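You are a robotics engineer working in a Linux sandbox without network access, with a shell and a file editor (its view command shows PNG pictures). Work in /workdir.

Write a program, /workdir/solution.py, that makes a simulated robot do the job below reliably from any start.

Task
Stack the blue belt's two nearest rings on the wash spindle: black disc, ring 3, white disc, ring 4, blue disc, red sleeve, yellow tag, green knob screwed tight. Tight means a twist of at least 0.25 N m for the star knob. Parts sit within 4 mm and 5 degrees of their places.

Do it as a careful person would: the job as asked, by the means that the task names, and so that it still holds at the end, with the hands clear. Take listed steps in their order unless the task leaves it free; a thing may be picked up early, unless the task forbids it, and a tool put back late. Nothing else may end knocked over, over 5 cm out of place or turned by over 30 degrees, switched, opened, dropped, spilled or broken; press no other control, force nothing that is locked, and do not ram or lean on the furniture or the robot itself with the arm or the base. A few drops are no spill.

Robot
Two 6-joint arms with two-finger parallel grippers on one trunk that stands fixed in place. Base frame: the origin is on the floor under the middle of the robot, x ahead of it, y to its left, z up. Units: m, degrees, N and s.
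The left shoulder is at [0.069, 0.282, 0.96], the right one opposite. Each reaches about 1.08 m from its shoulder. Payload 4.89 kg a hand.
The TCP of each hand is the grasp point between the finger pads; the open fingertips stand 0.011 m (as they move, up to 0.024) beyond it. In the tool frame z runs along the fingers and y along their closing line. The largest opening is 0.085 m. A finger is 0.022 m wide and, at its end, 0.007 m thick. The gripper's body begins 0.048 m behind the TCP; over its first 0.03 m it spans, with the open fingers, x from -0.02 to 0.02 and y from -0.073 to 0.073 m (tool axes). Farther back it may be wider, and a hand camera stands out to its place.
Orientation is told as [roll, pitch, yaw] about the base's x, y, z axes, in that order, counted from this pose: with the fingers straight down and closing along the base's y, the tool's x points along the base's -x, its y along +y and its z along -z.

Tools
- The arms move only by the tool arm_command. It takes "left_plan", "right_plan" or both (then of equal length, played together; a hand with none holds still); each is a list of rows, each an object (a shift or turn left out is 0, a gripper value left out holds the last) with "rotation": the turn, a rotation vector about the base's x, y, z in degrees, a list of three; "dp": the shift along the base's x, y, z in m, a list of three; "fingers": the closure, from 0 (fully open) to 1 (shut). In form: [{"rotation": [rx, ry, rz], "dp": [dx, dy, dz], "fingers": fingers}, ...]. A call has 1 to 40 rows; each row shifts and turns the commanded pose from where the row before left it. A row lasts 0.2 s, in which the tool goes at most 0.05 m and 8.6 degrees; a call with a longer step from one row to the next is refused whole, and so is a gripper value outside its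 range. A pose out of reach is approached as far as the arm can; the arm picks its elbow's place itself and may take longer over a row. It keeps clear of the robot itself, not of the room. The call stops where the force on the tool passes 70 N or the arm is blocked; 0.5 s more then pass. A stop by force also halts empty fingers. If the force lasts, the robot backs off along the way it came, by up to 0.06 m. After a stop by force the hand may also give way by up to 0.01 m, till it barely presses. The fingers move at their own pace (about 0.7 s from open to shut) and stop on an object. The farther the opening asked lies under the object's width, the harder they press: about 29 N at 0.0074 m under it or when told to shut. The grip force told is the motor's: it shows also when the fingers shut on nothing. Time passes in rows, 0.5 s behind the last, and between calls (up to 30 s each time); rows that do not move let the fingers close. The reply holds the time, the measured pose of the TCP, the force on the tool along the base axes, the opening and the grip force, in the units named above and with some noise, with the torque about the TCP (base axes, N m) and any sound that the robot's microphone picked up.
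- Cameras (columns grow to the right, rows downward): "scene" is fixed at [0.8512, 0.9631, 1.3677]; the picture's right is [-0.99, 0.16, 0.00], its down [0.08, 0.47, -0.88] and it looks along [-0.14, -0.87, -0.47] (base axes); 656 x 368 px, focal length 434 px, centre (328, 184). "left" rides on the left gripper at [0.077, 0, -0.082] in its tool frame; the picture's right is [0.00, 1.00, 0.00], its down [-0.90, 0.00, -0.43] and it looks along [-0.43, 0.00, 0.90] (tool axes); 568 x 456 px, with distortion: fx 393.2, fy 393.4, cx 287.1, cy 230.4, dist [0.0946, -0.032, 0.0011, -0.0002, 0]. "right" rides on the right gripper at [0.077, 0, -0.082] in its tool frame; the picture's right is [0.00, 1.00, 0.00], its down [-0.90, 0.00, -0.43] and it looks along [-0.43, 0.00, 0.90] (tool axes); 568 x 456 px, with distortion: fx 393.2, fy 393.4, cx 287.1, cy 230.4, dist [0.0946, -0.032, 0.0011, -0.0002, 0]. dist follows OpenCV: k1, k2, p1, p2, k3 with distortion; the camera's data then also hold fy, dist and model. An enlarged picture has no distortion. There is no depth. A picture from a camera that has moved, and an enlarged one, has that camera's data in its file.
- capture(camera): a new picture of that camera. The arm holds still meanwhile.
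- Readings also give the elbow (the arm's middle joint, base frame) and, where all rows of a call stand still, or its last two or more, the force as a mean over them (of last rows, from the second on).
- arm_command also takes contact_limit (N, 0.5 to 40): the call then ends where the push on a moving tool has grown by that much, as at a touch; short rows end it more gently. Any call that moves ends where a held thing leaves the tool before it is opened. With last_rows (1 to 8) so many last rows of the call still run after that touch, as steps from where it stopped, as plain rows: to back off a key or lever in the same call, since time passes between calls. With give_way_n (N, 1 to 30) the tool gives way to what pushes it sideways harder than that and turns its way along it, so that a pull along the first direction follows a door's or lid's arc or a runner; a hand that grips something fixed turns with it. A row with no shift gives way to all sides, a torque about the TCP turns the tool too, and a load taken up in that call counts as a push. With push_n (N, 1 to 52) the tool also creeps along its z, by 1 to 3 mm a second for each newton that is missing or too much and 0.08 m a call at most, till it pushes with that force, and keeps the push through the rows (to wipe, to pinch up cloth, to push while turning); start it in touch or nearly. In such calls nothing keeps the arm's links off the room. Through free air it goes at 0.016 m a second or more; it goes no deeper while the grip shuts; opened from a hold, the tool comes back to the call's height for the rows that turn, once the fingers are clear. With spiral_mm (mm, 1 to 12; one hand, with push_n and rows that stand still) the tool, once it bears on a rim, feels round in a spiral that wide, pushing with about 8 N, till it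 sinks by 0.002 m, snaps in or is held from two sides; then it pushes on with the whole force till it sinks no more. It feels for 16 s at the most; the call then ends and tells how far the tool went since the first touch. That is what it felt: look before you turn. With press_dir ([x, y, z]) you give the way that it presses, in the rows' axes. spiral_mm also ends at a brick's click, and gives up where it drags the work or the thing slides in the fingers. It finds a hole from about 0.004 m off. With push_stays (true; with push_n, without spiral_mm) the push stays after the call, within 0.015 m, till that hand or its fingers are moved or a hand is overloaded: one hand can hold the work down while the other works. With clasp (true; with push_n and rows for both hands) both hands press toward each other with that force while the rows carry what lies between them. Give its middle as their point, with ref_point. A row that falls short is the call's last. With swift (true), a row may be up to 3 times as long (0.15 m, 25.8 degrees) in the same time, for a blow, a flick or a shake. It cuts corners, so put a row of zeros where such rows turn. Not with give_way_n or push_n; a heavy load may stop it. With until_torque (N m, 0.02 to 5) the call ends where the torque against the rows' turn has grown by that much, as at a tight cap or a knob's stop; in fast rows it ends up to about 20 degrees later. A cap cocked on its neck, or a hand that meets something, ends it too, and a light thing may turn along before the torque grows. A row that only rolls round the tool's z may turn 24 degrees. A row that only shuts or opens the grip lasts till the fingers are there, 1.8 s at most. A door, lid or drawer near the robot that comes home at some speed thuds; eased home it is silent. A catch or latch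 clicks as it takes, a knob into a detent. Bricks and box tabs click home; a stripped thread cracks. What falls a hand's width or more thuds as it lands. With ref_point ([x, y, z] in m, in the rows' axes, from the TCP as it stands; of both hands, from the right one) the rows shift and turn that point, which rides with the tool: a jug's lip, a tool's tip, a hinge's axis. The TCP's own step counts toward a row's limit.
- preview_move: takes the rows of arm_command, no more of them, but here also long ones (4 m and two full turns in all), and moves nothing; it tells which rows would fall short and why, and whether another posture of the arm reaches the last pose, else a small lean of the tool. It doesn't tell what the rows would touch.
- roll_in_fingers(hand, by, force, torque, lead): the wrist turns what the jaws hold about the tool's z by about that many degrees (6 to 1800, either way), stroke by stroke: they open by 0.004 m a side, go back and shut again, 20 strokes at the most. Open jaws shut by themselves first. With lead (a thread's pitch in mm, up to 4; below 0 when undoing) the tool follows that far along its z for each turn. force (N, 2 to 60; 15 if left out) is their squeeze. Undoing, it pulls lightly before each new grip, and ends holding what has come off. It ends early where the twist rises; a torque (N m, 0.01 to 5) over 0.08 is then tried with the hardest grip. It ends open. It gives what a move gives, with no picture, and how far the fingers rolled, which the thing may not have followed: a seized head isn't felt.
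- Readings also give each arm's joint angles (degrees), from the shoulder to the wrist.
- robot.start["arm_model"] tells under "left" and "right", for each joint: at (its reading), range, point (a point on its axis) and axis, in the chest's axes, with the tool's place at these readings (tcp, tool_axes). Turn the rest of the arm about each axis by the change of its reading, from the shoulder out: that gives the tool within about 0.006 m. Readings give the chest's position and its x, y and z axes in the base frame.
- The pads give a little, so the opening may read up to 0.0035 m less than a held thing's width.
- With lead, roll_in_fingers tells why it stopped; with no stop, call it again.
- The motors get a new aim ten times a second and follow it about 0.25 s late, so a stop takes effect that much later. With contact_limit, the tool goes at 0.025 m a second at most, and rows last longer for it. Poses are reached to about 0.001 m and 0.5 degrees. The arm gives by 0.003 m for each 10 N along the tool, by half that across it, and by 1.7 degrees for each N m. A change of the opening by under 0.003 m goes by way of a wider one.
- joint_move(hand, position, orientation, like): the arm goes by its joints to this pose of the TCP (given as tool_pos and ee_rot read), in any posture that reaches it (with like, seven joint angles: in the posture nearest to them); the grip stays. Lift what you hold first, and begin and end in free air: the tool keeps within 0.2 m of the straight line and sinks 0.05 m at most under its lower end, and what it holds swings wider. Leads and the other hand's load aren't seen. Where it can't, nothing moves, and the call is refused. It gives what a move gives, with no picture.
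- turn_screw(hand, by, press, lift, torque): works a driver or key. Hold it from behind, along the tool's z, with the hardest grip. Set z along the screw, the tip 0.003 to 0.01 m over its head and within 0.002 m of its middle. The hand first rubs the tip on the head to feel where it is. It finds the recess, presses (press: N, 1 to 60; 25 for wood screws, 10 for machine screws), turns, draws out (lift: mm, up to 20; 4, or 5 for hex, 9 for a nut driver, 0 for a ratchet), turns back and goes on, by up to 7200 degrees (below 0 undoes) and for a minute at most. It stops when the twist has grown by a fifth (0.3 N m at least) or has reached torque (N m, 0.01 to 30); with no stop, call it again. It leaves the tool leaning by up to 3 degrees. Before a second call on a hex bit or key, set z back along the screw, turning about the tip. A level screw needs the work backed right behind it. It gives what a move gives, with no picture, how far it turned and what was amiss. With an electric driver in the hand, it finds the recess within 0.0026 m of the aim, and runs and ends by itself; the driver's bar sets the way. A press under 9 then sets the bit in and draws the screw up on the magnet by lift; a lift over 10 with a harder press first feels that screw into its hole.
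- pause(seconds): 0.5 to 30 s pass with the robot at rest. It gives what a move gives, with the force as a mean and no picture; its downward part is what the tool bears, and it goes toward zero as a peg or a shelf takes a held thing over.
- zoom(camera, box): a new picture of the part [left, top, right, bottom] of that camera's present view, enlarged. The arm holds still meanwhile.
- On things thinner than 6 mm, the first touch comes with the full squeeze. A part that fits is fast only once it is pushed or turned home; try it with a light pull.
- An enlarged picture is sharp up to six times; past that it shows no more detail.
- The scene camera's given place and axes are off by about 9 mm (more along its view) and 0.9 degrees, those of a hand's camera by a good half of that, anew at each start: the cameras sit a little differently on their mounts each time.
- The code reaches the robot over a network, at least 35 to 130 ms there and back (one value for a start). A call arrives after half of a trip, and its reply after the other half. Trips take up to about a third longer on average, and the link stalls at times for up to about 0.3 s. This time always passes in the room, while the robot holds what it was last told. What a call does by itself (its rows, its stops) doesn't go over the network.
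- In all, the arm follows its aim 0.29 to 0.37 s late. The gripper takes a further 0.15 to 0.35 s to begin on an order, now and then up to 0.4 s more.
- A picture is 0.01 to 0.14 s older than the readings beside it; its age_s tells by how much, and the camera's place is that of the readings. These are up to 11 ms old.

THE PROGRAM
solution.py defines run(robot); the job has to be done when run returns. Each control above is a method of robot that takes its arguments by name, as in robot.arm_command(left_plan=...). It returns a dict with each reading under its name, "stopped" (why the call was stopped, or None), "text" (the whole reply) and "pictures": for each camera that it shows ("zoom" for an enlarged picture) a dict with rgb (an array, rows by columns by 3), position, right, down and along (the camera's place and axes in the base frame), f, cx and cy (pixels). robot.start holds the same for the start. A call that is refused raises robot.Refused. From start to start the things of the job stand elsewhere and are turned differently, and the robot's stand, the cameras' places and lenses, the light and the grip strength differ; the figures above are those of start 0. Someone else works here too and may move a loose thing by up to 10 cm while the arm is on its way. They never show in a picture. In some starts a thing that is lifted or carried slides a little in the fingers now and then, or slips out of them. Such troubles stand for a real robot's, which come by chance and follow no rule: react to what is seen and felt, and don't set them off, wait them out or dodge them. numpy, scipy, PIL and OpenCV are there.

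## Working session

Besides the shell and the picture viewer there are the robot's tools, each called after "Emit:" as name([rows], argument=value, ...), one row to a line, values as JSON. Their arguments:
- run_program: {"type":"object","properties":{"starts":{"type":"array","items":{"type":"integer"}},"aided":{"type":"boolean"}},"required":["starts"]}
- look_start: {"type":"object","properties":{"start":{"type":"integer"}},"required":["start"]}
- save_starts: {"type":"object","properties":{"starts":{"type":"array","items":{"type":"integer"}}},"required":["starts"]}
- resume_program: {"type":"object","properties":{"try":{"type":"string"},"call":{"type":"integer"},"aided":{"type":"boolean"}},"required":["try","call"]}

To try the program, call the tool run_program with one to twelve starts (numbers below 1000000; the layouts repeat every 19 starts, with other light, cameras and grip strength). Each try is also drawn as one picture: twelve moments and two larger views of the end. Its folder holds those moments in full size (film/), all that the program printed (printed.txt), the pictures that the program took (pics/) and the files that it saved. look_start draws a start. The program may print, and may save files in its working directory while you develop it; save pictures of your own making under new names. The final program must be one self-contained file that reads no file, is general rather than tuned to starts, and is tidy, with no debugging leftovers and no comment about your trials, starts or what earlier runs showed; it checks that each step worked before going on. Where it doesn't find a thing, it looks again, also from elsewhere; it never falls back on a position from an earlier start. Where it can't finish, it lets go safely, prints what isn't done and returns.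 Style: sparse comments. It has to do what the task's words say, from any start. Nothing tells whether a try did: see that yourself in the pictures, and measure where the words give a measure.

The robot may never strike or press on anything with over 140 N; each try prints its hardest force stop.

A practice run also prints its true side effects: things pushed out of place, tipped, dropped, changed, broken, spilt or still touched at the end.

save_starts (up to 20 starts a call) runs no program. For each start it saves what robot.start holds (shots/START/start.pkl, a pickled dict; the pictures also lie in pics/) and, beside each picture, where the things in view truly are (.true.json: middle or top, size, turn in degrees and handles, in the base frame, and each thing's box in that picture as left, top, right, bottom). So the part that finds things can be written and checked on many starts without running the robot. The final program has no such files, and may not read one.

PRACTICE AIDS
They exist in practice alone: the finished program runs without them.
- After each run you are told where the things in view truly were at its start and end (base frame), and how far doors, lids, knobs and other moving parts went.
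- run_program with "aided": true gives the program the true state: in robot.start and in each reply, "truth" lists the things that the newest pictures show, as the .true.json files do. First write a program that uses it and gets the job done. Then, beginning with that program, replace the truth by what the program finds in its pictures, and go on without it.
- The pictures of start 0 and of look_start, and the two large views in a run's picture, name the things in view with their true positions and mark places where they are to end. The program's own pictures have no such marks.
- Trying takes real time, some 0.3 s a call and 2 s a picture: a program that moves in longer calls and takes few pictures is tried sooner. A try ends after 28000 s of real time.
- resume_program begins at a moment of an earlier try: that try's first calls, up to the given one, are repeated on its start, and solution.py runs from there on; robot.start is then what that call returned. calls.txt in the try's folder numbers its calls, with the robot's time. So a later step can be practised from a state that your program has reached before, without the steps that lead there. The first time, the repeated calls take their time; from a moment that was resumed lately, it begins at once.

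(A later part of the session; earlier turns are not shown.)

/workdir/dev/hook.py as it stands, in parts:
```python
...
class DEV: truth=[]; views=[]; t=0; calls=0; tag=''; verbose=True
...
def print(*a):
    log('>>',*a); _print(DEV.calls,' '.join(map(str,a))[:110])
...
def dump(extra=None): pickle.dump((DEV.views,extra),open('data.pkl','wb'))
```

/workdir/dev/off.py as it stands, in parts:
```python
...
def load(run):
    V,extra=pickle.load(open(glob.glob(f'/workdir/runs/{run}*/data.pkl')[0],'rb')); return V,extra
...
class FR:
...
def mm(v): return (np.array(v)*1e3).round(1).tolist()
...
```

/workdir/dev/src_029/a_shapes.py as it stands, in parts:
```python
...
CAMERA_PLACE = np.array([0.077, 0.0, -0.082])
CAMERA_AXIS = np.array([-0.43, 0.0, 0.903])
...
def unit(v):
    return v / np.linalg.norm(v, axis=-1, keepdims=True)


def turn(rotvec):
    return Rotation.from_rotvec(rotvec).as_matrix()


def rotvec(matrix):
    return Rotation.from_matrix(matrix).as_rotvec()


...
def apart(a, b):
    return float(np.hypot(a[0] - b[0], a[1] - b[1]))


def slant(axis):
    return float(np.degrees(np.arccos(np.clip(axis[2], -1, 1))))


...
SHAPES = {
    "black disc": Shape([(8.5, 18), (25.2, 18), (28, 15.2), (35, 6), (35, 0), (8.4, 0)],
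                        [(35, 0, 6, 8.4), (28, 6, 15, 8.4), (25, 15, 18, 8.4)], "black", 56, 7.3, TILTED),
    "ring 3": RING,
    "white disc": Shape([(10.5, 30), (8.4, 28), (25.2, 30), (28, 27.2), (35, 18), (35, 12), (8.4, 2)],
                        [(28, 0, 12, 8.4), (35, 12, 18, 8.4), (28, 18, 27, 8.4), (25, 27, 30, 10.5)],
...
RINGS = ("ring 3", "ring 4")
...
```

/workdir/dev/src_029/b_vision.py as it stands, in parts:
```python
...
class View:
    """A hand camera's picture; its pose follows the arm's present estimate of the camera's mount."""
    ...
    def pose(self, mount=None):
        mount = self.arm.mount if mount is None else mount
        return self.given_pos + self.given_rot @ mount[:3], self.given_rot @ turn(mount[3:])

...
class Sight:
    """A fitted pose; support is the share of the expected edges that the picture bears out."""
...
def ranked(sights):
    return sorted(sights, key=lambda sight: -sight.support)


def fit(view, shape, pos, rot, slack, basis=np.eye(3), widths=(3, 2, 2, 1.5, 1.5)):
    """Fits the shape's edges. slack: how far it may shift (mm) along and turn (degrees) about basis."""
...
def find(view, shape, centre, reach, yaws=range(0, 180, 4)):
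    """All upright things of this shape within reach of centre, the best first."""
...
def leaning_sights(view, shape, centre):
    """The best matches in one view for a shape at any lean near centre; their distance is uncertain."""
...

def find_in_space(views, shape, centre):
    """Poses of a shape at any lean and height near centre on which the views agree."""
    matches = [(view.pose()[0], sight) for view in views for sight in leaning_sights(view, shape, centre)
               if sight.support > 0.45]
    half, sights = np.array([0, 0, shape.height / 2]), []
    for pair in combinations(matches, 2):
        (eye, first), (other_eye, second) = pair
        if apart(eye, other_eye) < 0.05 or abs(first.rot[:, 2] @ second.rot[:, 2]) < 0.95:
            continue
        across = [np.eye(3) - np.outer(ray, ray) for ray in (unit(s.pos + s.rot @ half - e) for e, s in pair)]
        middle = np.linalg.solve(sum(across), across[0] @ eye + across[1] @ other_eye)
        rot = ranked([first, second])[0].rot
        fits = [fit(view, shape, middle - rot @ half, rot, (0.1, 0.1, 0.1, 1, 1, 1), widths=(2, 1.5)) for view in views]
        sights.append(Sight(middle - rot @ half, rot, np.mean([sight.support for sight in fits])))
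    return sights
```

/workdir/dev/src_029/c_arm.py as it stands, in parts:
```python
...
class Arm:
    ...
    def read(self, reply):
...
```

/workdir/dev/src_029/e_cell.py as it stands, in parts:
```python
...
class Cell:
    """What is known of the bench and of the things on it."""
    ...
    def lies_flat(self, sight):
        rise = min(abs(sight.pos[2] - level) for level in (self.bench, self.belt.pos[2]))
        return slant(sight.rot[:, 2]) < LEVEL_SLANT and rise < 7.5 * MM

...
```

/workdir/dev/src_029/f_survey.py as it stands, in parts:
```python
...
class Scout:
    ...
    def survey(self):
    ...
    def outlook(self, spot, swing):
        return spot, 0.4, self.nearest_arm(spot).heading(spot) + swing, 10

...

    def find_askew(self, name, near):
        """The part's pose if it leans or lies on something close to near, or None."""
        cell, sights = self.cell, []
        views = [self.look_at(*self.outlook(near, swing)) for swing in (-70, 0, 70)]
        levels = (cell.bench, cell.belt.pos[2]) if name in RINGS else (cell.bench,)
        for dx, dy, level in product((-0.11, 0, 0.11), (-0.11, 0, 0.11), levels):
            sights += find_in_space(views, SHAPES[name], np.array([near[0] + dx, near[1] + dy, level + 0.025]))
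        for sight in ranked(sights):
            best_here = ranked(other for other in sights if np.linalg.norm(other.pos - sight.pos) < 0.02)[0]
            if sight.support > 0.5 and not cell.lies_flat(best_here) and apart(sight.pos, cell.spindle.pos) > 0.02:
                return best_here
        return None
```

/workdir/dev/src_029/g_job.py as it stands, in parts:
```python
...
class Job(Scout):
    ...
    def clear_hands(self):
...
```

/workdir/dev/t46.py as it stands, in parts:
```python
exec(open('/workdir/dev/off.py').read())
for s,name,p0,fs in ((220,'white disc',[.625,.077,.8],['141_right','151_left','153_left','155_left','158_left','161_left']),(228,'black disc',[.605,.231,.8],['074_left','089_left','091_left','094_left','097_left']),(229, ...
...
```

View /workdir/pics/tag233.png

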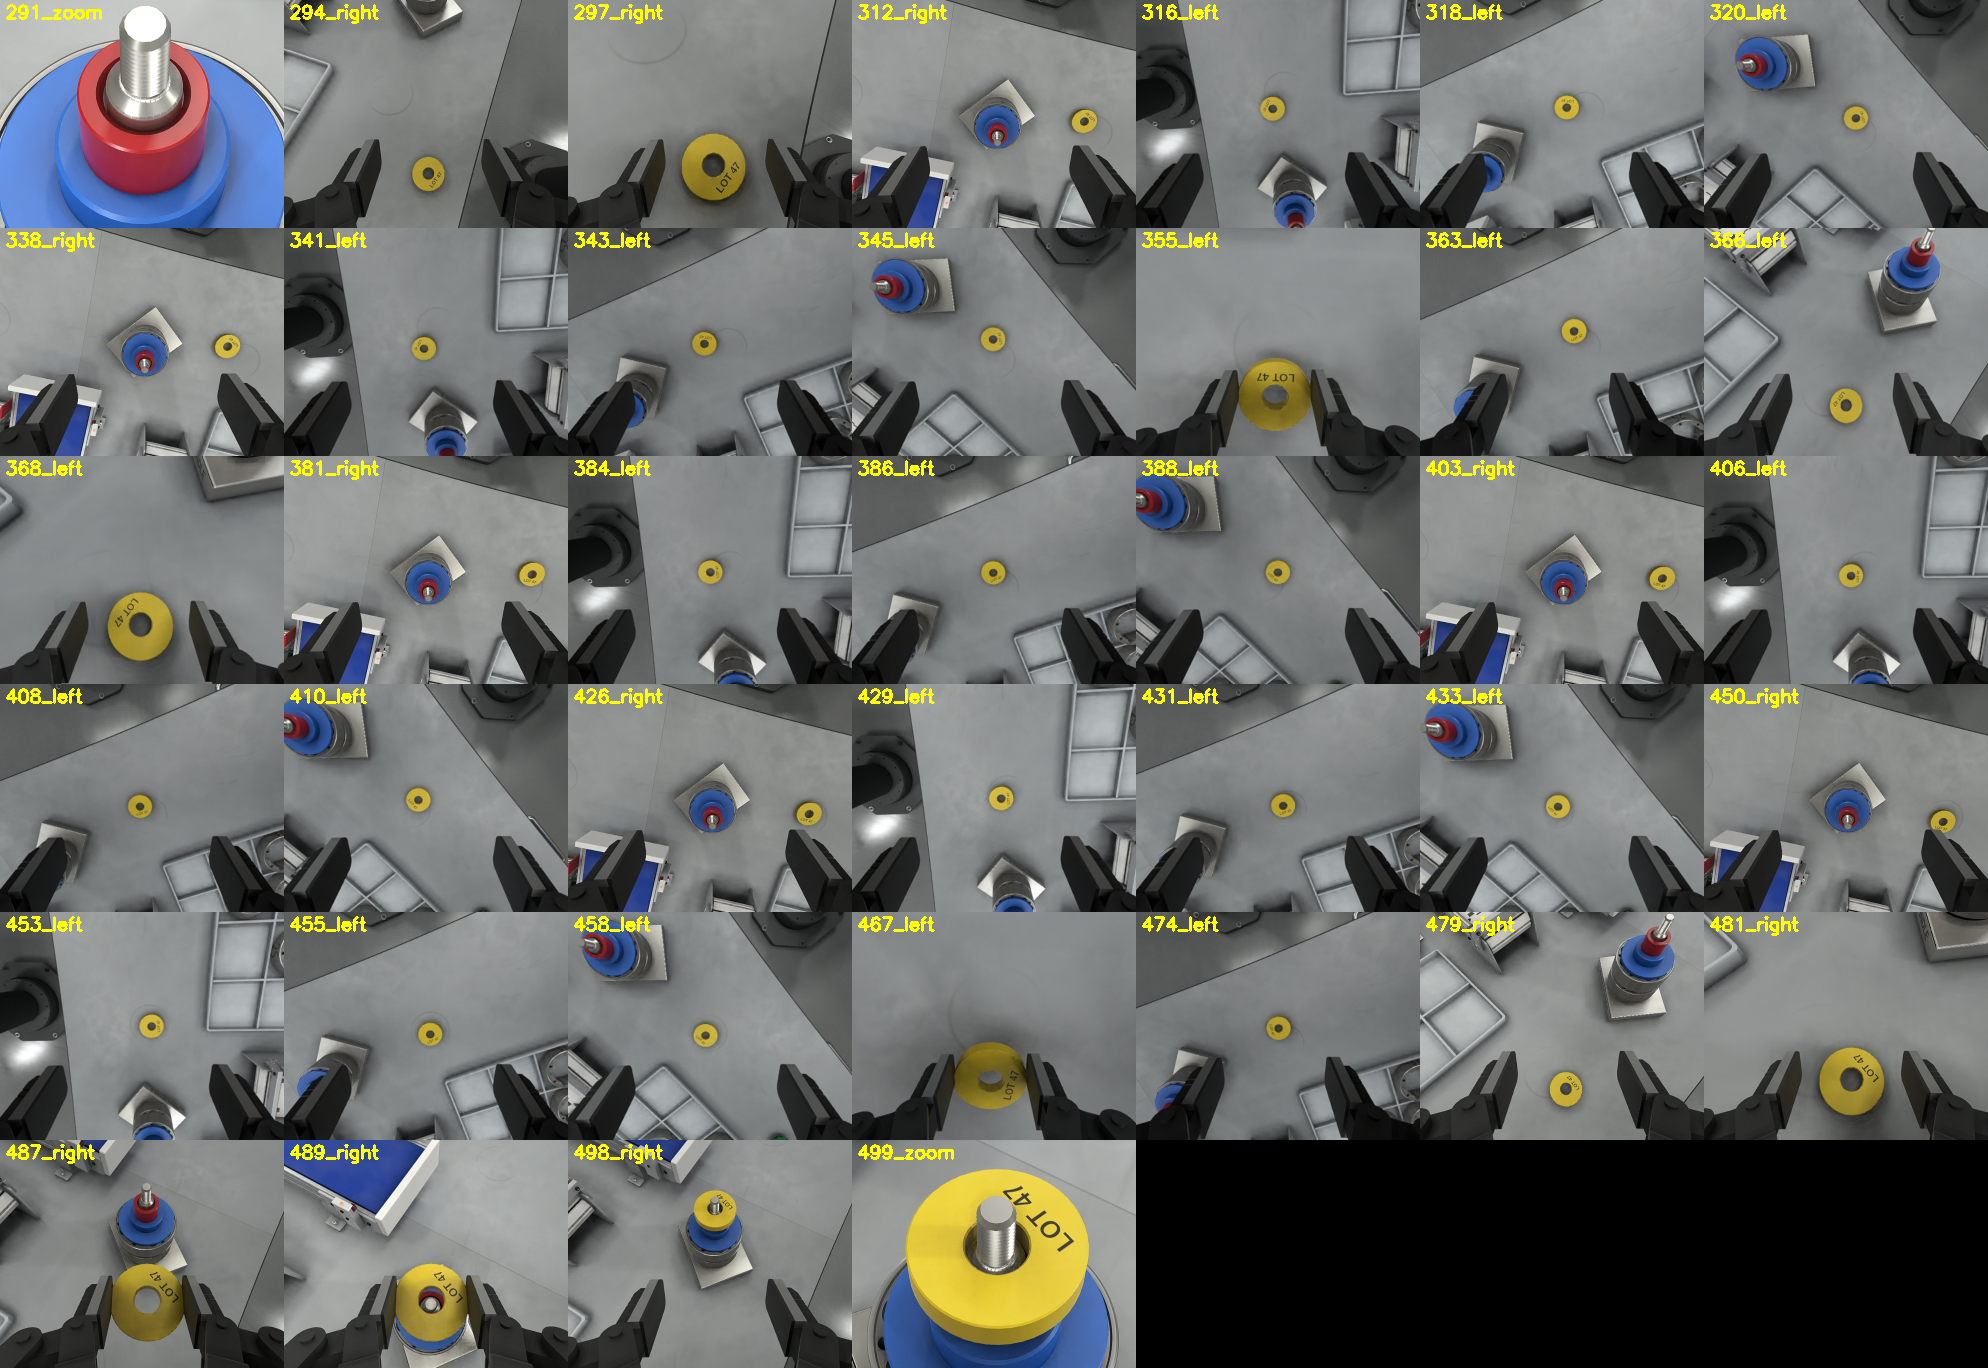

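```bash
cd /workdir; cat runs/031_start233/pics/316_left.json; echo; ls runs/031_start233/pics | head -12; cat dev/x5.py; echo ----; cat dev/hook.py; echo ---; cat dev/x2.py; echo ---; cat dev/t37.py; ls runs | sed 's/_start.*//' | uniq -c | tail -14; ls -la runs/02[0-5]*/data.pkl | awk '{print $5,$9}' | tail -50
```

```text
{"position": [0.6414, 0.13, 1.1842], "right": [0.9982, -0.0603, -0.0005], "down": [-0.058, -0.9629, 0.2638], "along": [-0.0164, -0.2633, -0.9646], "f": 393.2, "cx": 287.1, "cy": 230.4, "fy": 393.4, "dist": [0.0946, -0.032, 0.0011, -0.0002, 0], "model": "radial", "age_s": 0.027}
000_left.json
000_left.png
000_right.json
000_right.png
000_scene.json
000_scene.png
006_right.json
006_right.png
010_left.json
010_left.png
013_left.json
013_left.png

# ---- drop test with the real recovery
_play=Arm.play
DEV.drop=None
def play(s,rows,**k):
    j=DEV.job
    if DEV.drop is not None and j.load and not k and len(rows)>6:
        n=min(DEV.drop,len(rows)-3); DEV.drop=None
        rows=[dict(r) for r in rows[:n+2]]
        rows[max(n-3,0)]['fingers']=float(np.clip(1-(j.load.shape.width+.005)/.085,0,1))
        _play(s,rows); p=j.load.sight.pos
        log('DROP',j.load.name,'row',n,'h %.0f'%((p[2]-.8)*1e3),'moved',mm((p-j.load.origin)[:2]))
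        _play(s,[STILL]*3+[{'fingers':1}])
        return 'dropped on purpose'
    return _play(s,rows,**k)
Arm.play=play
def _run(robot):
    job=Job(robot); job.survey(); rng=np.random.default_rng(int(abs(job.arms[0].mount[0])*1e7)); cell=job.cell; cases=[]
    names=['red sleeve','ring 4','yellow tag','red sleeve','black disc','ring 3','blue disc','white disc']
    for name in names*4:
        if name not in cell.parts or DEV.t>1150: continue
        DEV.views=[]
        try:
            plan=plan_transfer(cell,job.arms,name)
            if not job.take(plan,name): continue
            DEV.drop=int(rng.integers(7,15)); job.bring_over_spindle(plan.set_yaw)
        except (Retry,GiveUp) as e: log('trouble',name,e)
        DEV.drop=None; ok=False; DEV.views=[]
        for _ in range(3):
            try: job.recover(name); ok=True; break
            except Retry as e: log('retry',name,e)
            except GiveUp as e: log('giveup',name,e); break
        t=terr(name,cell.parts[name].pos) if name in cell.parts else 'stacked'
        log('RESULT',name,ok,t)
        if not ok: cases.append(dict(name=name,views=[v for v in DEV.views if 'askew' in v['tag']][:3])); del cell.parts[name]; pickle.dump(cases,open('cases.pkl','wb'))
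    DEV.views=[]; job.clear_hands()
----


# ---- dev hook
import pickle, time as _time
TN={'black disc':'black disc','white disc':'white disc','blue disc':'blue disc','red sleeve':'red sleeve','yellow tag':'yellow lot tag','green knob':'star knob','spindle':'wash spindle','ring 3':'steel ring','ring 4':'steel ring'}
class DEV: truth=[]; views=[]; t=0; calls=0; tag=''; verbose=True
_print=print
def log(*a):
    with open('log.txt','a') as f: _print('[%d %.0f]'%(DEV.calls,DEV.t),*a,file=f)
def print(*a):
    log('>>',*a); _print(DEV.calls,' '.join(map(str,a))[:110])
def mm(v): return (np.array(v)*1e3).round(1).tolist()
def terr(name,pos,rot=np.eye(3)):
    h=.149 if name=='spindle' else SHAPES[name].height
    c=pos+rot[:,2]*h/2
    xs=[x for x in DEV.truth if x['name']==TN[name]]
    if not xs: return 'n/a'
    x=min(xs,key=lambda x:np.linalg.norm(c-x['centre'])); return 'err %s tilt %s'%(mm(c-x['centre']),x.get('tilt'))
class Spy:
    def __init__(s,r): s._r=r; s.start=r.start; s.Refused=r.Refused; DEV.truth=r.start.get('truth',[])
    def __getattr__(s,k):
        f=getattr(s._r,k)
        def g(**kw):
            r=f(**kw); DEV.calls+=1; DEV.t=r.get('time',DEV.t)
            if r.get('truth') and k in('capture',): DEV.truth=r['truth']
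            ex=[x[:160] for x in r['text'].split('\n') if x.startswith(('sound','heard','microphone')) or 'thud' in x or 'out of reach' in x or 'click' in x]
            if r.get('stopped') and 'as much as was asked' not in r['stopped'] and 'spiral_mm' not in kw or ex: log('  !',k,r.get('stopped'),ex)
            if k=='roll_in_fingers': log('  roll',kw,r['stopped'],[x for x in r['text'].split('\n') if not x.startswith(('left_','right_','chest','time'))],[r[kw['hand']+q] for q in('_tool_pos','_opening','_force')])
            return r
        return g
_vi=View.__init__
def _view_init(s,pic,arm):
    _vi(s,pic,arm); DEV.views.append(dict(call=DEV.calls,tag=DEV.tag,side=arm.side,pic={k:v for k,v in pic.items() if k!='rgb'},jpg=cv2.imencode('.png',pic['rgb'])[1],pos=arm.pos,rot=arm.rot,opening=arm.opening,mount=arm.mount.copy(),cal=arm.calibrated,truth=DEV.truth))
View.__init__=_view_init
_cal=calibrate
def calibrate(arm,sightings,*a):
    places,e=_cal(arm,sightings,*a); log('cal',arm.side,len(sightings),'res %.2f'%e,mm(arm.mount),'bench %.4f'%list(places.values())[0][2]); return places,e
def dump(extra=None): pickle.dump((DEV.views,extra),open('data.pkl','wb'))
---

def wrap(cls,name,before=None,after=None):
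    f=getattr(cls,name)
    def g(s,*a,**k):
        if before: before(s,*a,**k)
        r=f(s,*a,**k)
        if after: after(s,r,*a,**k)
        return r
    setattr(cls,name,g)
def tag(t): DEV.tag=t
wrap(Job,'take',lambda s,p,n:(tag('take '+n),log('TAKE',n,p.arm.side,p.tilt,p.take_yaw,p.set_yaw,'relay',p.relay)),lambda s,r,p,n:log('  took',r,terr(n,s.cell.parts[n].pos),p.arm.opening))
wrap(Job,'bring_over_spindle',lambda s,p:tag('stage '+s.load.name))
wrap(Job,'is_seated',None,lambda s,r,n,v:log('  refit %.2f'%s.cell.spindle.support,r,terr('spindle',s.cell.spindle.pos)))
wrap(Scout,'survey_bench',lambda s,n:tag('bench x'),lambda s,r,n:(tag('cal x'),log('bench',{k:round(float(v.support),2) for k,v in r.items()})))
wrap(Job,'set_down',lambda s,p,y:(tag('down '+s.load.name),log('SET DOWN',p.round(3))))
wrap(Job,'release',None,lambda s,r:tag('confirm '+DEV.tag.split(' ',1)[1]))
wrap(Job,'screw',lambda s:tag('screw green knob'))
DEV.sup=0
wrap(Job,'rise_on_spindle',lambda *a:setattr(DEV,'sup',0),lambda s,r,n,*a:log('  on spindle',n,None if r is None else round(r*1e3,1),'sup %.2f'%DEV.sup,terr(n,s.cell.seat(n))))
wrap(Job,'recover',lambda s,n:tag('recover '+n))
wrap(Job,'measure_spindle',None,lambda s,r,v:(log('  spindle %.2f'%s.cell.spindle.support,mm(s.cell.spindle.pos),terr('spindle',s.cell.spindle.pos)),tag('hover '+s.load.name)))
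wrap(Load,'measure',lambda s,v:setattr(s,'_p',s.pos),lambda s,r,v:log('  load sup %.2f'%r.support,'shift',mm((s.pos-s._p)@s.arm.rot.T@s.arm.pose.level),'y %.1f'%(s.pos[1]*1e3),'tilt %.1f'%s.pose_for(np.zeros(3),0).tilt,terr(s.name,r.pos,r.rot)))
_fit=fit
def fit(*a,**k):
    r=_fit(*a,**k); DEV.sup=max(DEV.sup,r.support); return r
def _feel(s,r,goal,step,force,**k):
    j=DEV.job
    if r and j.load: p=j.load.sight.pos; log('  touch h %.1f'%((p[2]-j.cell.bench)*1e3),'off',mm((p-j.cell.spindle.pos)[:2]),'lim',force)
    elif r: log('  touch empty',s.pos)
wrap(Arm,'feel',None,_feel)
wrap(Arm,'play',None,lambda s,r,rows,**k:'spiral_mm' in k and log('  spiral h %.1f'%(DEV.job.load_height()*1e3),'off',mm((DEV.job.load.sight.pos-DEV.job.cell.spindle.pos)[:2]),r))
wrap(Job,'__init__',None,lambda s,r,rb:setattr(DEV,'job',s))
wrap(Scout,'in_numbered_order',lambda s,r:tag('digit'),lambda s,r,rs:log('rings',[mm(x.pos) for x in r],'belt',mm(s.cell.belt.pos)))
def _before(s,*a): DEV.was={n:p.pos for n,p in [('spindle',s.cell.spindle),*s.cell.parts.items()]}
wrap(Scout,'refresh',_before,lambda s,r,*a:r[1] and log('  MOVED',{n:(mm(p.pos-DEV.was[n]),terr(n,p.pos)) for n,p in [('spindle',s.cell.spindle),*s.cell.parts.items()] if p.pos is not DEV.was[n]}))
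_run=run
def run(robot):
    try: _run(Spy(robot))
    finally:
        c=DEV.job.cell; dump(dict(belt=c.belt and c.belt.pos,bench=c.bench,spindle=c.spindle and (c.spindle.pos,c.spindle.rot)))
wrap(Scout,'find_askew',lambda s,n,p:tag('askew '+n),lambda s,r,n,p:log('  askew',n,r and ('%.2f'%r.support,'slant %.0f'%slant(r.rot[:,2]),mm(r.pos),terr(n,r.pos,r.rot))))
_pr=plan_righting
def plan_righting(c,a,n,s):
    r=_pr(c,a,n,s); log('  RIGHTING',n,r and (r[0].side,round(r[1].yaw),round(r[1].tilt),mm(r[2]),r[3])); return r
---
import glob,re,sys
for f in sorted(glob.glob('runs/%s*/log.txt'%sys.argv[1])):
    L=open(f).read().split('\n'); blocks=[]; cur=[]
    for l in L:
        if ' TAKE ' in l: cur=[]
        cur.append(l)
        if 'RESULT' in l: blocks.append(cur); cur=[]
    plain=0
    for b in blocks:
        t='\n'.join(b)
        m=re.search(r'RESULT .* True err \[(.*), (.*), (.*)\] tilt (\d+)',b[-1])
        good=m and max(abs(float(m[i])) for i in (1,2,3))<2.5 and m[4] in('0','180','1')
        if good and 'RIGHTING' not in t and 'retry' not in t: plain+=1; continue
        print('==',f[5:-8],'GOOD' if good else 'BAD')
        for l in b:
            if re.search('DROP|askew|RIGHTING|retry|giveup|RESULT|load sup|touch|trouble (?!.*purpose)',l) and 'purpose' not in l: print('   ',re.sub(r'^\[(\d+) \d+\] *',r'\1 ',l)[:135])
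    print(f[5:-8],'plain',plain,'of',len(blocks))
      8 018
     10 019
     12 020
     12 021
      8 022
      7 023
      6 024
     12 025
     12 026
      1 027
      1 028
      1 029
     12 030
      7 031
27768288 runs/020_start117/data.pkl
22836933 runs/020_start118/data.pkl
32864492 runs/020_start119/data.pkl
26962257 runs/020_start120/data.pkl
23765442 runs/020_start121/data.pkl
25373869 runs/021_start119/data.pkl
23671693 runs/021_start122/data.pkl
23795169 runs/021_start123/data.pkl
27609402 runs/021_start124/data.pkl
23031882 runs/021_start125/data.pkl
26362573 runs/021_start126/data.pkl
23114214 runs/021_start127/data.pkl
23945405 runs/021_start128/data.pkl
23192208 runs/021_start129/data.pkl
24632638 runs/021_start130/data.pkl
23532513 runs/021_start131/data.pkl
25597806 runs/021_start132/data.pkl
1247787 runs/022_start0/data.pkl
1296802 runs/022_start1/data.pkl
625631 runs/022_start10/data.pkl
609922 runs/022_start11/data.pkl
395 runs/022_start14/data.pkl
395 runs/022_start3/data.pkl
1331668 runs/022_start5/data.pkl
655461 runs/022_start7/data.pkl
599205 runs/023_start0/data.pkl
395 runs/023_start1/data.pkl
603261 runs/023_start11/data.pkl
605226 runs/023_start13/data.pkl
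613023 runs/023_start2/data.pkl
395 runs/023_start5/data.pkl
395 runs/023_start7/data.pkl
395 runs/024_start0/data.pkl
395 runs/024_start1/data.pkl
395 runs/024_start11/data.pkl
395 runs/024_start2/data.pkl
395 runs/024_start5/data.pkl
395 runs/024_start7/data.pkl
23659132 runs/025_start140/data.pkl
28540050 runs/025_start141/data.pkl
24036554 runs/025_start142/data.pkl
23359676 runs/025_start143/data.pkl
25321641 runs/025_start144/data.pkl
24890718 runs/025_start145/data.pkl
25359715 runs/025_start146/data.pkl
25538445 runs/025_start147/data.pkl
30833818 runs/025_start148/data.pkl
23719621 runs/025_start149/data.pkl
26359829 runs/025_start150/data.pkl
25011660 runs/025_start151/data.pkl
```

```bash
cd /workdir; cat > dev/replay.py <<'E'
exec(open('/workdir/dev/off.py').read())
CAM=turn(rotvec(np.column_stack([[0,1,0],[-0.903,0,-0.43],CAMERA_AXIS])))
def picture(f):
    pic=json.load(open(f[:-4]+'.json')); pic['rgb']=cv2.imread(f)[...,::-1].copy(); return pic
class Replay(Scout):
    def __init__(s,run):
        s.files=[f for f in sorted(glob.glob(f'/workdir/runs/{run}/pics/*.png')) if '/000_' not in f]; s.i=0
        s.cell=Cell(); d=pickle.load(open('/workdir/shots/0/start.pkl','rb')); s.arms=[Arm(FR(d),h) for h in('left','right')]
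        for a in s.arms: a.set_fingers=lambda o:None; a.look_closer=lambda v,p,a=a:s.next(a)
    def view(s,f,arm=None,opening=.085):
        pic=picture(f)
        if arm is None:
            arm=s.arms['_right' in f]; R=turn(rotvec(np.column_stack([pic[k] for k in('right','down','along')])))
            arm.rot=R@CAM.T; arm.pos=np.array(pic['position'])-arm.rot@CAMERA_PLACE; arm.opening=opening
        return View(pic,arm)
    def next(s,arm=None): s.i+=1; return s.view(s.files[s.i-1],arm)
    def look_at(s,*a,**k): return s.next()
    def goto(s,n): s.i=[int(f.split('/')[-1][:3]) for f in s.files].index(n)
E
cat > dev/t47.py <<'E'
exec(open('/workdir/dev/replay.py').read())
r=Replay('031_start233'); r.survey(); print(r.cell.bench,[mm(a.mount) for a in r.arms],{n:mm(p.pos) for n,p in r.cell.parts.items()})
sh=SHAPES['yellow tag']
for n in (316,341,384,406,429,453):
    r.goto(n); V=[r.view(f) for f in r.files[r.i:r.i+3]]
    flat=[find(v,sh,np.array([.58,.08,r.cell.bench]),.15)[0] for v in V]
    s=r.find_askew('yellow tag',flat[0].pos)
    print(n,'flat',[(mm(f.pos)[:2],round(float(f.support),2)) for f in flat],'askew',s and (mm(s.pos),round(slant(s.rot[:,2])),round(float(s.support),2)))
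E
python3 dev/t47.py; ls -la runs/*/cases.pkl runs/*/*.pkl | awk '{print $5,$9}' | grep -v data.pkl | sort -u -k2; for t in 33 34 35 36 38 39; do echo "--- t$t"; head -c 900 dev/t$t.py; done
```

```text
0.7995245627317605 [[4.0, 0.6, -1.2, -0.2, -2.4, 8.2], [-2.1, 4.4, -3.3, 3.1, -1.0, 5.4]] {'black disc': [571.5, 270.3, 799.5], 'blue disc': [689.6, 181.6, 799.5], 'red sleeve': [549.5, 368.3, 799.5], 'yellow tag': [541.8, 174.5, 799.5], 'green knob': [692.9, 372.1, 799.5], 'white disc': [586.1, 67.5, 799.5], 'ring 3': [828.6, -272.5, 879.5], 'ring 4': [944.6, -259.9, 879.5]}
316 flat [([625.1, 41.0], 0.81), ([625.2, 41.1], 0.78), ([625.0, 41.3], 0.81)] askew ([626.4, 40.4, 803.6], 14, 0.57)
341 flat [([621.7, 30.9], 0.86), ([621.6, 30.8], 0.79), ([621.9, 31.2], 0.79)] askew ([623.0, 30.0, 803.7], 16, 0.56)
384 flat [([611.3, 70.6], 0.82), ([611.2, 70.4], 0.83), ([611.2, 70.4], 0.76)] askew ([612.2, 71.4, 804.1], 16, 0.55)
406 flat [([622.0, 62.6], 0.8), ([621.9, 62.6], 0.8), ([622.2, 63.0], 0.76)] askew ([623.1, 64.1, 802.6], 18, 0.56)
429 flat [([637.0, 66.0], 0.82), ([636.4, 66.0], 0.8), ([637.0, 65.8], 0.76)] askew ([637.5, 64.4, 802.1], 13, 0.6)
453 flat [([653.6, 68.1], 0.79), ([653.5, 67.9], 0.82), ([653.7, 68.2], 0.83)] askew ([654.2, 66.6, 803.5], 14, 0.57)
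12637279 runs/003_start8/grip.pkl
9537986 runs/022_start14/cases.pkl
8899648 runs/022_start3/cases.pkl
1288238 runs/023_start0/cases.pkl
5687051 runs/023_start1/cases.pkl
4788190 runs/023_start11/cases.pkl
2512424 runs/023_start13/cases.pkl
3639036 runs/023_start2/cases.pkl
5949403 runs/023_start5/cases.pkl
2550104 runs/023_start7/cases.pkl
974654 runs/024_start1/cases.pkl
1031745 runs/024_start5/cases.pkl
1930584 runs/024_start7/cases.pkl
32815 runs/027_start11/prev.pkl
381743 runs/028_start0/prev.pkl
--- t33
import glob,re,sys
R=[]
for f in sorted(glob.glob('runs/%s*/log.txt'%sys.argv[1])):
    d=None
    for l in open(f):
        m=re.search(r'DROP (\w+ \w+) row (\d+) h (\d+) moved \[(.*), (.*)\]',l)
        if m: d=(m[1],int(m[2]),int(m[3]),round((float(m[4])**2+float(m[5])**2)**.5))
        if 'RESULT' in l and d: R.append((*d,' fine ' in l,l.split('RESULT')[1].strip()[:110],f[9:-8])); d=None
for lo,hi in((3,8),(9,12),(13,16),(17,30)):
    x=[r for r in R if lo<=r[1]<=hi]; print('rows',lo,hi,sum(r[4] for r in x),len(x))
for r in R:
    if not r[4]: print(r[6],r[1:4],r[5])
--- t34
exec(open('dev/off.py').read())
CASES=[dict(c,run=f[5:-10]) for f in sorted(glob.glob('runs/02[23]*/cases.pkl')) for c in pickle.load(open(f,'rb'))]
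BAD=[c for c in CASES if not c['fine'] and c['truth']]
if __name__=='__main__':
    ims=[]
    for i,c in enumerate(BAD):
        v=mkview(c['views'][0]); u,w=v.project(np.array(c['truth']['centre'])); u,w=int(np.clip(u,80,488)),int(np.clip(w,80,376))
        im=cv2.resize(v.rgb[w-80:w+80,u-80:u+80],(240,240),interpolation=cv2.INTER_CUBIC); cv2.putText(im,'%d %s %s'%(i,c['name'],c['truth'].get('tilt')),(3,14),0,.5,(255,255,0),1); ims.append(im)
    montage(ims,6,'/tmp/m.png',(240,240)); print(len(BAD),BAD[0]['truth'])
--- t35
__name__='x'; exec(open('dev/t34.py').read())
LEANS = [np.eye(3)] + [spin(way) @ turn([0, np.radians(tilt), 0]) for tilt in (14, 28, 45, 90)
                       for way in range(0, 360, 30 if tilt < 90 else 15)]
def fit_askew(view, shape, pos, rot):
    return max((fit(view, shape, pos + depth * unit(pos - view.pose()[0]), rot, (20, 20, 20, 8, 8, 8), widths=(4, 3, 3, 2, 2, 1.5, 1.5))
                for depth in (0, -0.015, 0.015)), key=lambda s: s.support)
def find_askew(view, shape, centre):
    eye, step, guesses = view.pose()[0], 1.4 * MM, []
    for dx, dy in product((-0.11, 0, 0.11), repeat=2):
        middle = centre + [dx, dy, 0.025]
        field, x, y = edge_field(view, middle, 0.07 + shape.radius, step)
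        inside = np.maximum(abs(x - middle[0]), abs(y - middle[1])) < 0.06
        for rot in LEANS:
            pos = middle - rot[:, 2] * shape.height / 2
            poin--- t36
__name__='x'; exec(open('dev/t34.py').read())
ALL=BAD+[c for c in CASES if c['fine']]
def job(i):
    c=ALL[i]; sh=SHAPES[c['name']]; tc=np.array(c['truth']['centre']); V=[mkview(d) for d in c['views'][:3]]; t0=time.time()
    S=ranked(s for z in ((.8,.88) if sh is RING else (.8,)) for d in product((-.11,0,.11),repeat=2) for s in find_in_space(V,sh,np.r_[c['at'][:2]+d,z+.025]))
    cen=lambda s:s.pos+s.rot[:,2]*sh.height/2; K=[]
    for s in S:
        if all(np.linalg.norm(cen(s)-cen(k))>.02 for k in K): K.append(s)
    return '%2d %-10s %3s %d| '%(i,c['name'],c['truth'].get('tilt'),len(V))+' | '.join('%.2f t%3.0f z%3.0f e%5.1f'%(s.support,slant(s.rot[:,2]),(cen(s)[2]-sh.height/2-.8)*1e3,np.linalg.norm(cen(s)-tc)*1e3) for s in K[:3] if s.support>.4)+' %.0fs'%(time.time()-t0)
cv2.setNumThreads(1)
for i in range(int(sys.argv[1]),len(ALL),2): print(job(i),flush=True)
--- t38
exec(open('dev/off.py').read())
V,ex=load('025_start144'); ims=[]
for c in (112,119):
    d=bycall(V,c); v=mkview(d); seat=np.r_[0.6005,-0.0345,0.7991]+UP*SEATS['ring 3']
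    tp=truepos(d,'ring 3',seat); print(c,d['tag'],mm(tp-seat),v.focal)
    for slack in ((1,1,4,0,0,0),(2,2,4,0,0,0)):
        for widths in ((20,12,8,5,3,2,1.5),(12, 8, 5, 3, 2, 1.5), (6, 4, 3, 2, 1.5)):
            s=fit(v,RING,seat,np.eye(3),slack,widths=widths); print(slack,widths,'%.2f'%s.support,mm(s.pos-tp))
    s=fit(v,RING,seat,np.eye(3),(1,1,4,0,0,0),widths=(12,8,5,3,2,1.5)); ims.append(draw2(v,RING,s))
montage(ims,2,'/tmp/m.png',(760,610))
--- t39
exec(open('dev/off.py').read())
cv2.setNumThreads(1)
rng=np.random.default_rng(0); R={}
def old(view,shape,seat): return max((fit(view,shape,seat,np.eye(3),(1,1,4,0,0,0),widths=w) for w in ((12,8,5,3,2,1.5),(6,4,3,2,1.5))),key=lambda s:s.support)
def scanned(view,shape,seat): return max((fit(view,shape,p,np.eye(3),(1,1,4,0,0,0),widths=w) for p in (seat,scan(view,shape,seat,4*MM)[0][1]) for w in ((12,8,5,3,2,1.5),(6,4,3,2,1.5))),key=lambda s:s.support)
def grid(view,shape,seat): return max((fit(view,shape,seat+[dx,dy,0],np.eye(3),(1,1,4,0,0,0),widths=(8,5,3,2,1.5)) for dx,dy in product((-1.5*MM,0,1.5*MM),repeat=2)),key=lambda s:s.support)
for f in sorted(glob.glob('runs/02[015]*/data.pkl'))[int(sys.argv[1])::2]:
    try: V,ex=pickle.load(open(f,'rb'))
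    except Exception: continue
    for d in V:
        if not d['tag'].startswith('confirm') or d['pic']['f']<500: continue
        n=d['ta
```

```bash
cd /workdir; python3 - <<'E'
p='src/b_vision.py'; s=open(p).read()
old=s[s.index('def find_in_space'):]
new='''def agreement(views, shape, pos, rot):
    fits = [fit(view, shape, pos, rot, (0.1, 0.1, 0.1, 1, 1, 1), widths=(2, 1.5)) for view in views]
    return Sight(pos, rot, np.mean([sight.support for sight in fits]))


def find_in_space(views, shape, centre):
    """Poses of a shape at any lean and height near centre on which the views agree."""
    matches = [(view.pose()[0], sight) for view in views for sight in leaning_sights(view, shape, centre)
               if sight.support > 0.45]
    half, sights = np.array([0, 0, shape.height / 2]), []
    for pair in combinations(matches, 2):
        (eye, first), (other_eye, second) = pair
        if apart(eye, other_eye) < 0.05 or abs(first.rot[:, 2] @ second.rot[:, 2]) < 0.95:
            continue
        across = [np.eye(3) - np.outer(ray, ray) for ray in (unit(s.pos + s.rot @ half - e) for e, s in pair)]
        middle = np.linalg.solve(sum(across), across[0] @ eye + across[1] @ other_eye)
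        rot = ranked([first, second])[0].rot
        sights.append(agreement(views, shape, middle - rot @ half, rot))
    return sights
'''
open(p,'w').write(s.replace(old,new))
p='src/f_survey.py'; s=open(p).read()
old=s[s.index('    def find_askew'):]
new='''    def find_askew(self, name, near):
        """The part's pose if it leans or lies on something close to near, or None."""
        cell, shape = self.cell, SHAPES[name]
        views = [self.look_at(*self.outlook(near, swing)) for swing in (-70, 0, 70)]
        levels = (cell.bench, cell.belt.pos[2]) if name in RINGS else (cell.bench,)
        sights = [agreement(views, shape, flat.pos, flat.rot) for view, level in product(views, levels)
                  for flat in find(view, shape, np.r_[near[:2], level], 0.2)]
        for dx, dy, level in product((-0.11, 0, 0.11), (-0.11, 0, 0.11), levels):
            sights += find_in_space(views, shape, np.array([near[0] + dx, near[1] + dy, level + 0.025]))
        for sight in ranked(sights):
            best_here = ranked(other for other in sights if np.linalg.norm(other.pos - sight.pos) < 0.02)[0]
            if sight.support > 0.5 and not cell.lies_flat(best_here) and apart(sight.pos, cell.spindle.pos) > 0.02:
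                return best_here
        return None
'''
open(p,'w').write(s.replace(old,new))
E
python3 dev/t47.py | tail -6; grep -h "askew" runs/024*/log.txt | grep -v None | sed 's/^\[[0-9 ]*\] *//' | cut -c1-140
cat > dev/x8.py <<'E'

# ---- outlooks on flat parts, kept for offline tests
def _run(robot):
    job=Job(robot); job.survey(); cell=job.cell; cases=[]; rng=np.random.default_rng(int(abs(job.arms[0].mount[0])*1e7))
    for name,part in cell.parts.items():
        DEV.views=[]; near=np.r_[part.pos[:2]+rng.uniform(-.05,.05,2),cell.bench]
        for swing in (-70,0,70): job.look_at(*job.outlook(near,swing))
        cases.append(dict(name=name,near=near,pos=part.pos,views=DEV.views,bench=cell.bench,belt=(cell.belt.pos,cell.belt.rot),spindle=(cell.spindle.pos,cell.spindle.rot)))
    pickle.dump(cases,open('flat.pkl','wb')); DEV.views=[]; job.clear_hands()
E
dev/build.sh dev/hook.py dev/x2.py dev/x8.py
```

```text
316 flat [([625.1, 41.0], 0.81), ([625.2, 41.1], 0.78), ([625.0, 41.3], 0.81)] askew None
341 flat [([621.7, 30.9], 0.86), ([621.6, 30.8], 0.79), ([621.9, 31.2], 0.79)] askew None
384 flat [([611.3, 70.6], 0.82), ([611.2, 70.4], 0.83), ([611.2, 70.4], 0.76)] askew None
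406 flat [([622.0, 62.6], 0.8), ([621.9, 62.6], 0.8), ([622.2, 63.0], 0.76)] askew None
429 flat [([637.0, 66.0], 0.82), ([636.4, 66.0], 0.8), ([637.0, 65.8], 0.76)] askew None
453 flat [([653.6, 68.1], 0.79), ([653.5, 67.9], 0.82), ([653.7, 68.2], 0.83)] askew None
askew red sleeve ('0.67', 'slant 90', [769.3, 117.7, 811.9], 'err [-0.0, -0.3, -1.0] tilt 90')
askew ring 4 ('0.51', 'slant 2', [938.3, -201.3, 904.2], 'err [0.1, 1.3, -1.8] tilt 0')
askew red sleeve ('0.68', 'slant 90', [786.4, 107.6, 813.8], 'err [-0.4, -0.6, 0.7] tilt 90')
askew ring 3 ('0.51', 'slant 29', [801.3, -140.2, 815.9], 'err [-1.0, 0.1, -0.7] tilt 24')
askew blue disc ('0.77', 'slant 41', [721.8, 86.7, 816.2], 'err [-0.2, -0.2, 0.0] tilt 40')
askew red sleeve ('0.68', 'slant 86', [760.1, 269.1, 812.1], 'err [0.9, -0.1, -0.3] tilt 90')
askew ring 4 ('0.67', 'slant 13', [685.7, 254.6, 819.8], 'err [68.5, 14.3, 19.5] tilt 0')
askew ring 4 ('0.51', 'slant 82', [582.3, -4.6, 814.4], 'err [-136.0, -0.8, -11.7] tilt 156')
askew yellow tag ('0.76', 'slant 40', [532.8, 238.0, 814.3], 'err [-0.2, 0.9, -0.9] tilt 42')
askew ring 3 ('0.60', 'slant 26', [725.4, -7.1, 814.5], 'err [-0.0, -0.2, -1.8] tilt 156')
askew ring 4 ('0.70', 'slant 29', [756.4, -210.6, 898.4], 'err [-0.9, -0.9, -1.3] tilt 31')
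askew yellow tag ('0.70', 'slant 8', [662.4, 259.0, 800.3], 'err [0.0, -0.4, 0.2] tilt 180')
askew red sleeve ('0.68', 'slant 1', [627.8, 73.1, 830.1], 'err [0.0, -0.8, 0.1] tilt 0')
askew blue disc ('0.65', 'slant 31', [501.4, 195.4, 811.1], 'err [-0.2, -1.4, -2.4] tilt 31')
askew yellow tag ('0.61', 'slant 11', [672.1, 89.2, 802.0], 'err [0.1, -0.8, 1.9] tilt 180')
askew ring 4 ('0.78', 'slant 30', [927.2, -228.3, 899.1], 'err [-0.3, 0.3, -0.6] tilt 30')
askew yellow tag ('0.84', 'slant 10', [639.5, 90.8, 802.6], 'err [-0.4, 0.8, -0.5] tilt 9')
askew black disc ('0.81', 'slant 0', [680.0, 8.2, 825.2], 'err [-1.0, 0.3, -0.8] tilt 0')
askew white disc ('0.73', 'slant 36', [734.0, -65.9, 813.6], 'err [0.0, 0.5, -1.3] tilt 37')
askew yellow tag ('0.79', 'slant 1', [659.1, 139.9, 818.9], 'err [-0.8, 0.8, 0.9] tilt 0')
askew red sleeve ('0.71', 'slant 1', [559.8, 276.2, 818.0], 'err [1.0, 0.2, 0.0] tilt 0')
askew yellow tag ('0.82', 'slant 22', [579.1, 13.4, 808.1], 'err [0.4, -0.4, -1.3] tilt 25')
askew black disc ('0.83', 'slant 0', [598.4, 80.6, 828.6], 'err [0.4, 0.7, -1.4] tilt 0')
askew ring 3 ('0.52', 'slant 83', [678.9, -230.9, 813.8], 'err [-176.4, -90.4, 2.3] tilt 0')
askew yellow tag ('0.89', 'slant 33', [615.2, 229.9, 812.7], 'err [0.1, -0.0, 0.9] tilt 33')
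askew red sleeve ('0.74', 'slant 90', [582.0, 90.6, 813.7], 'err [-0.9, -0.4, 0.8] tilt 90')
```

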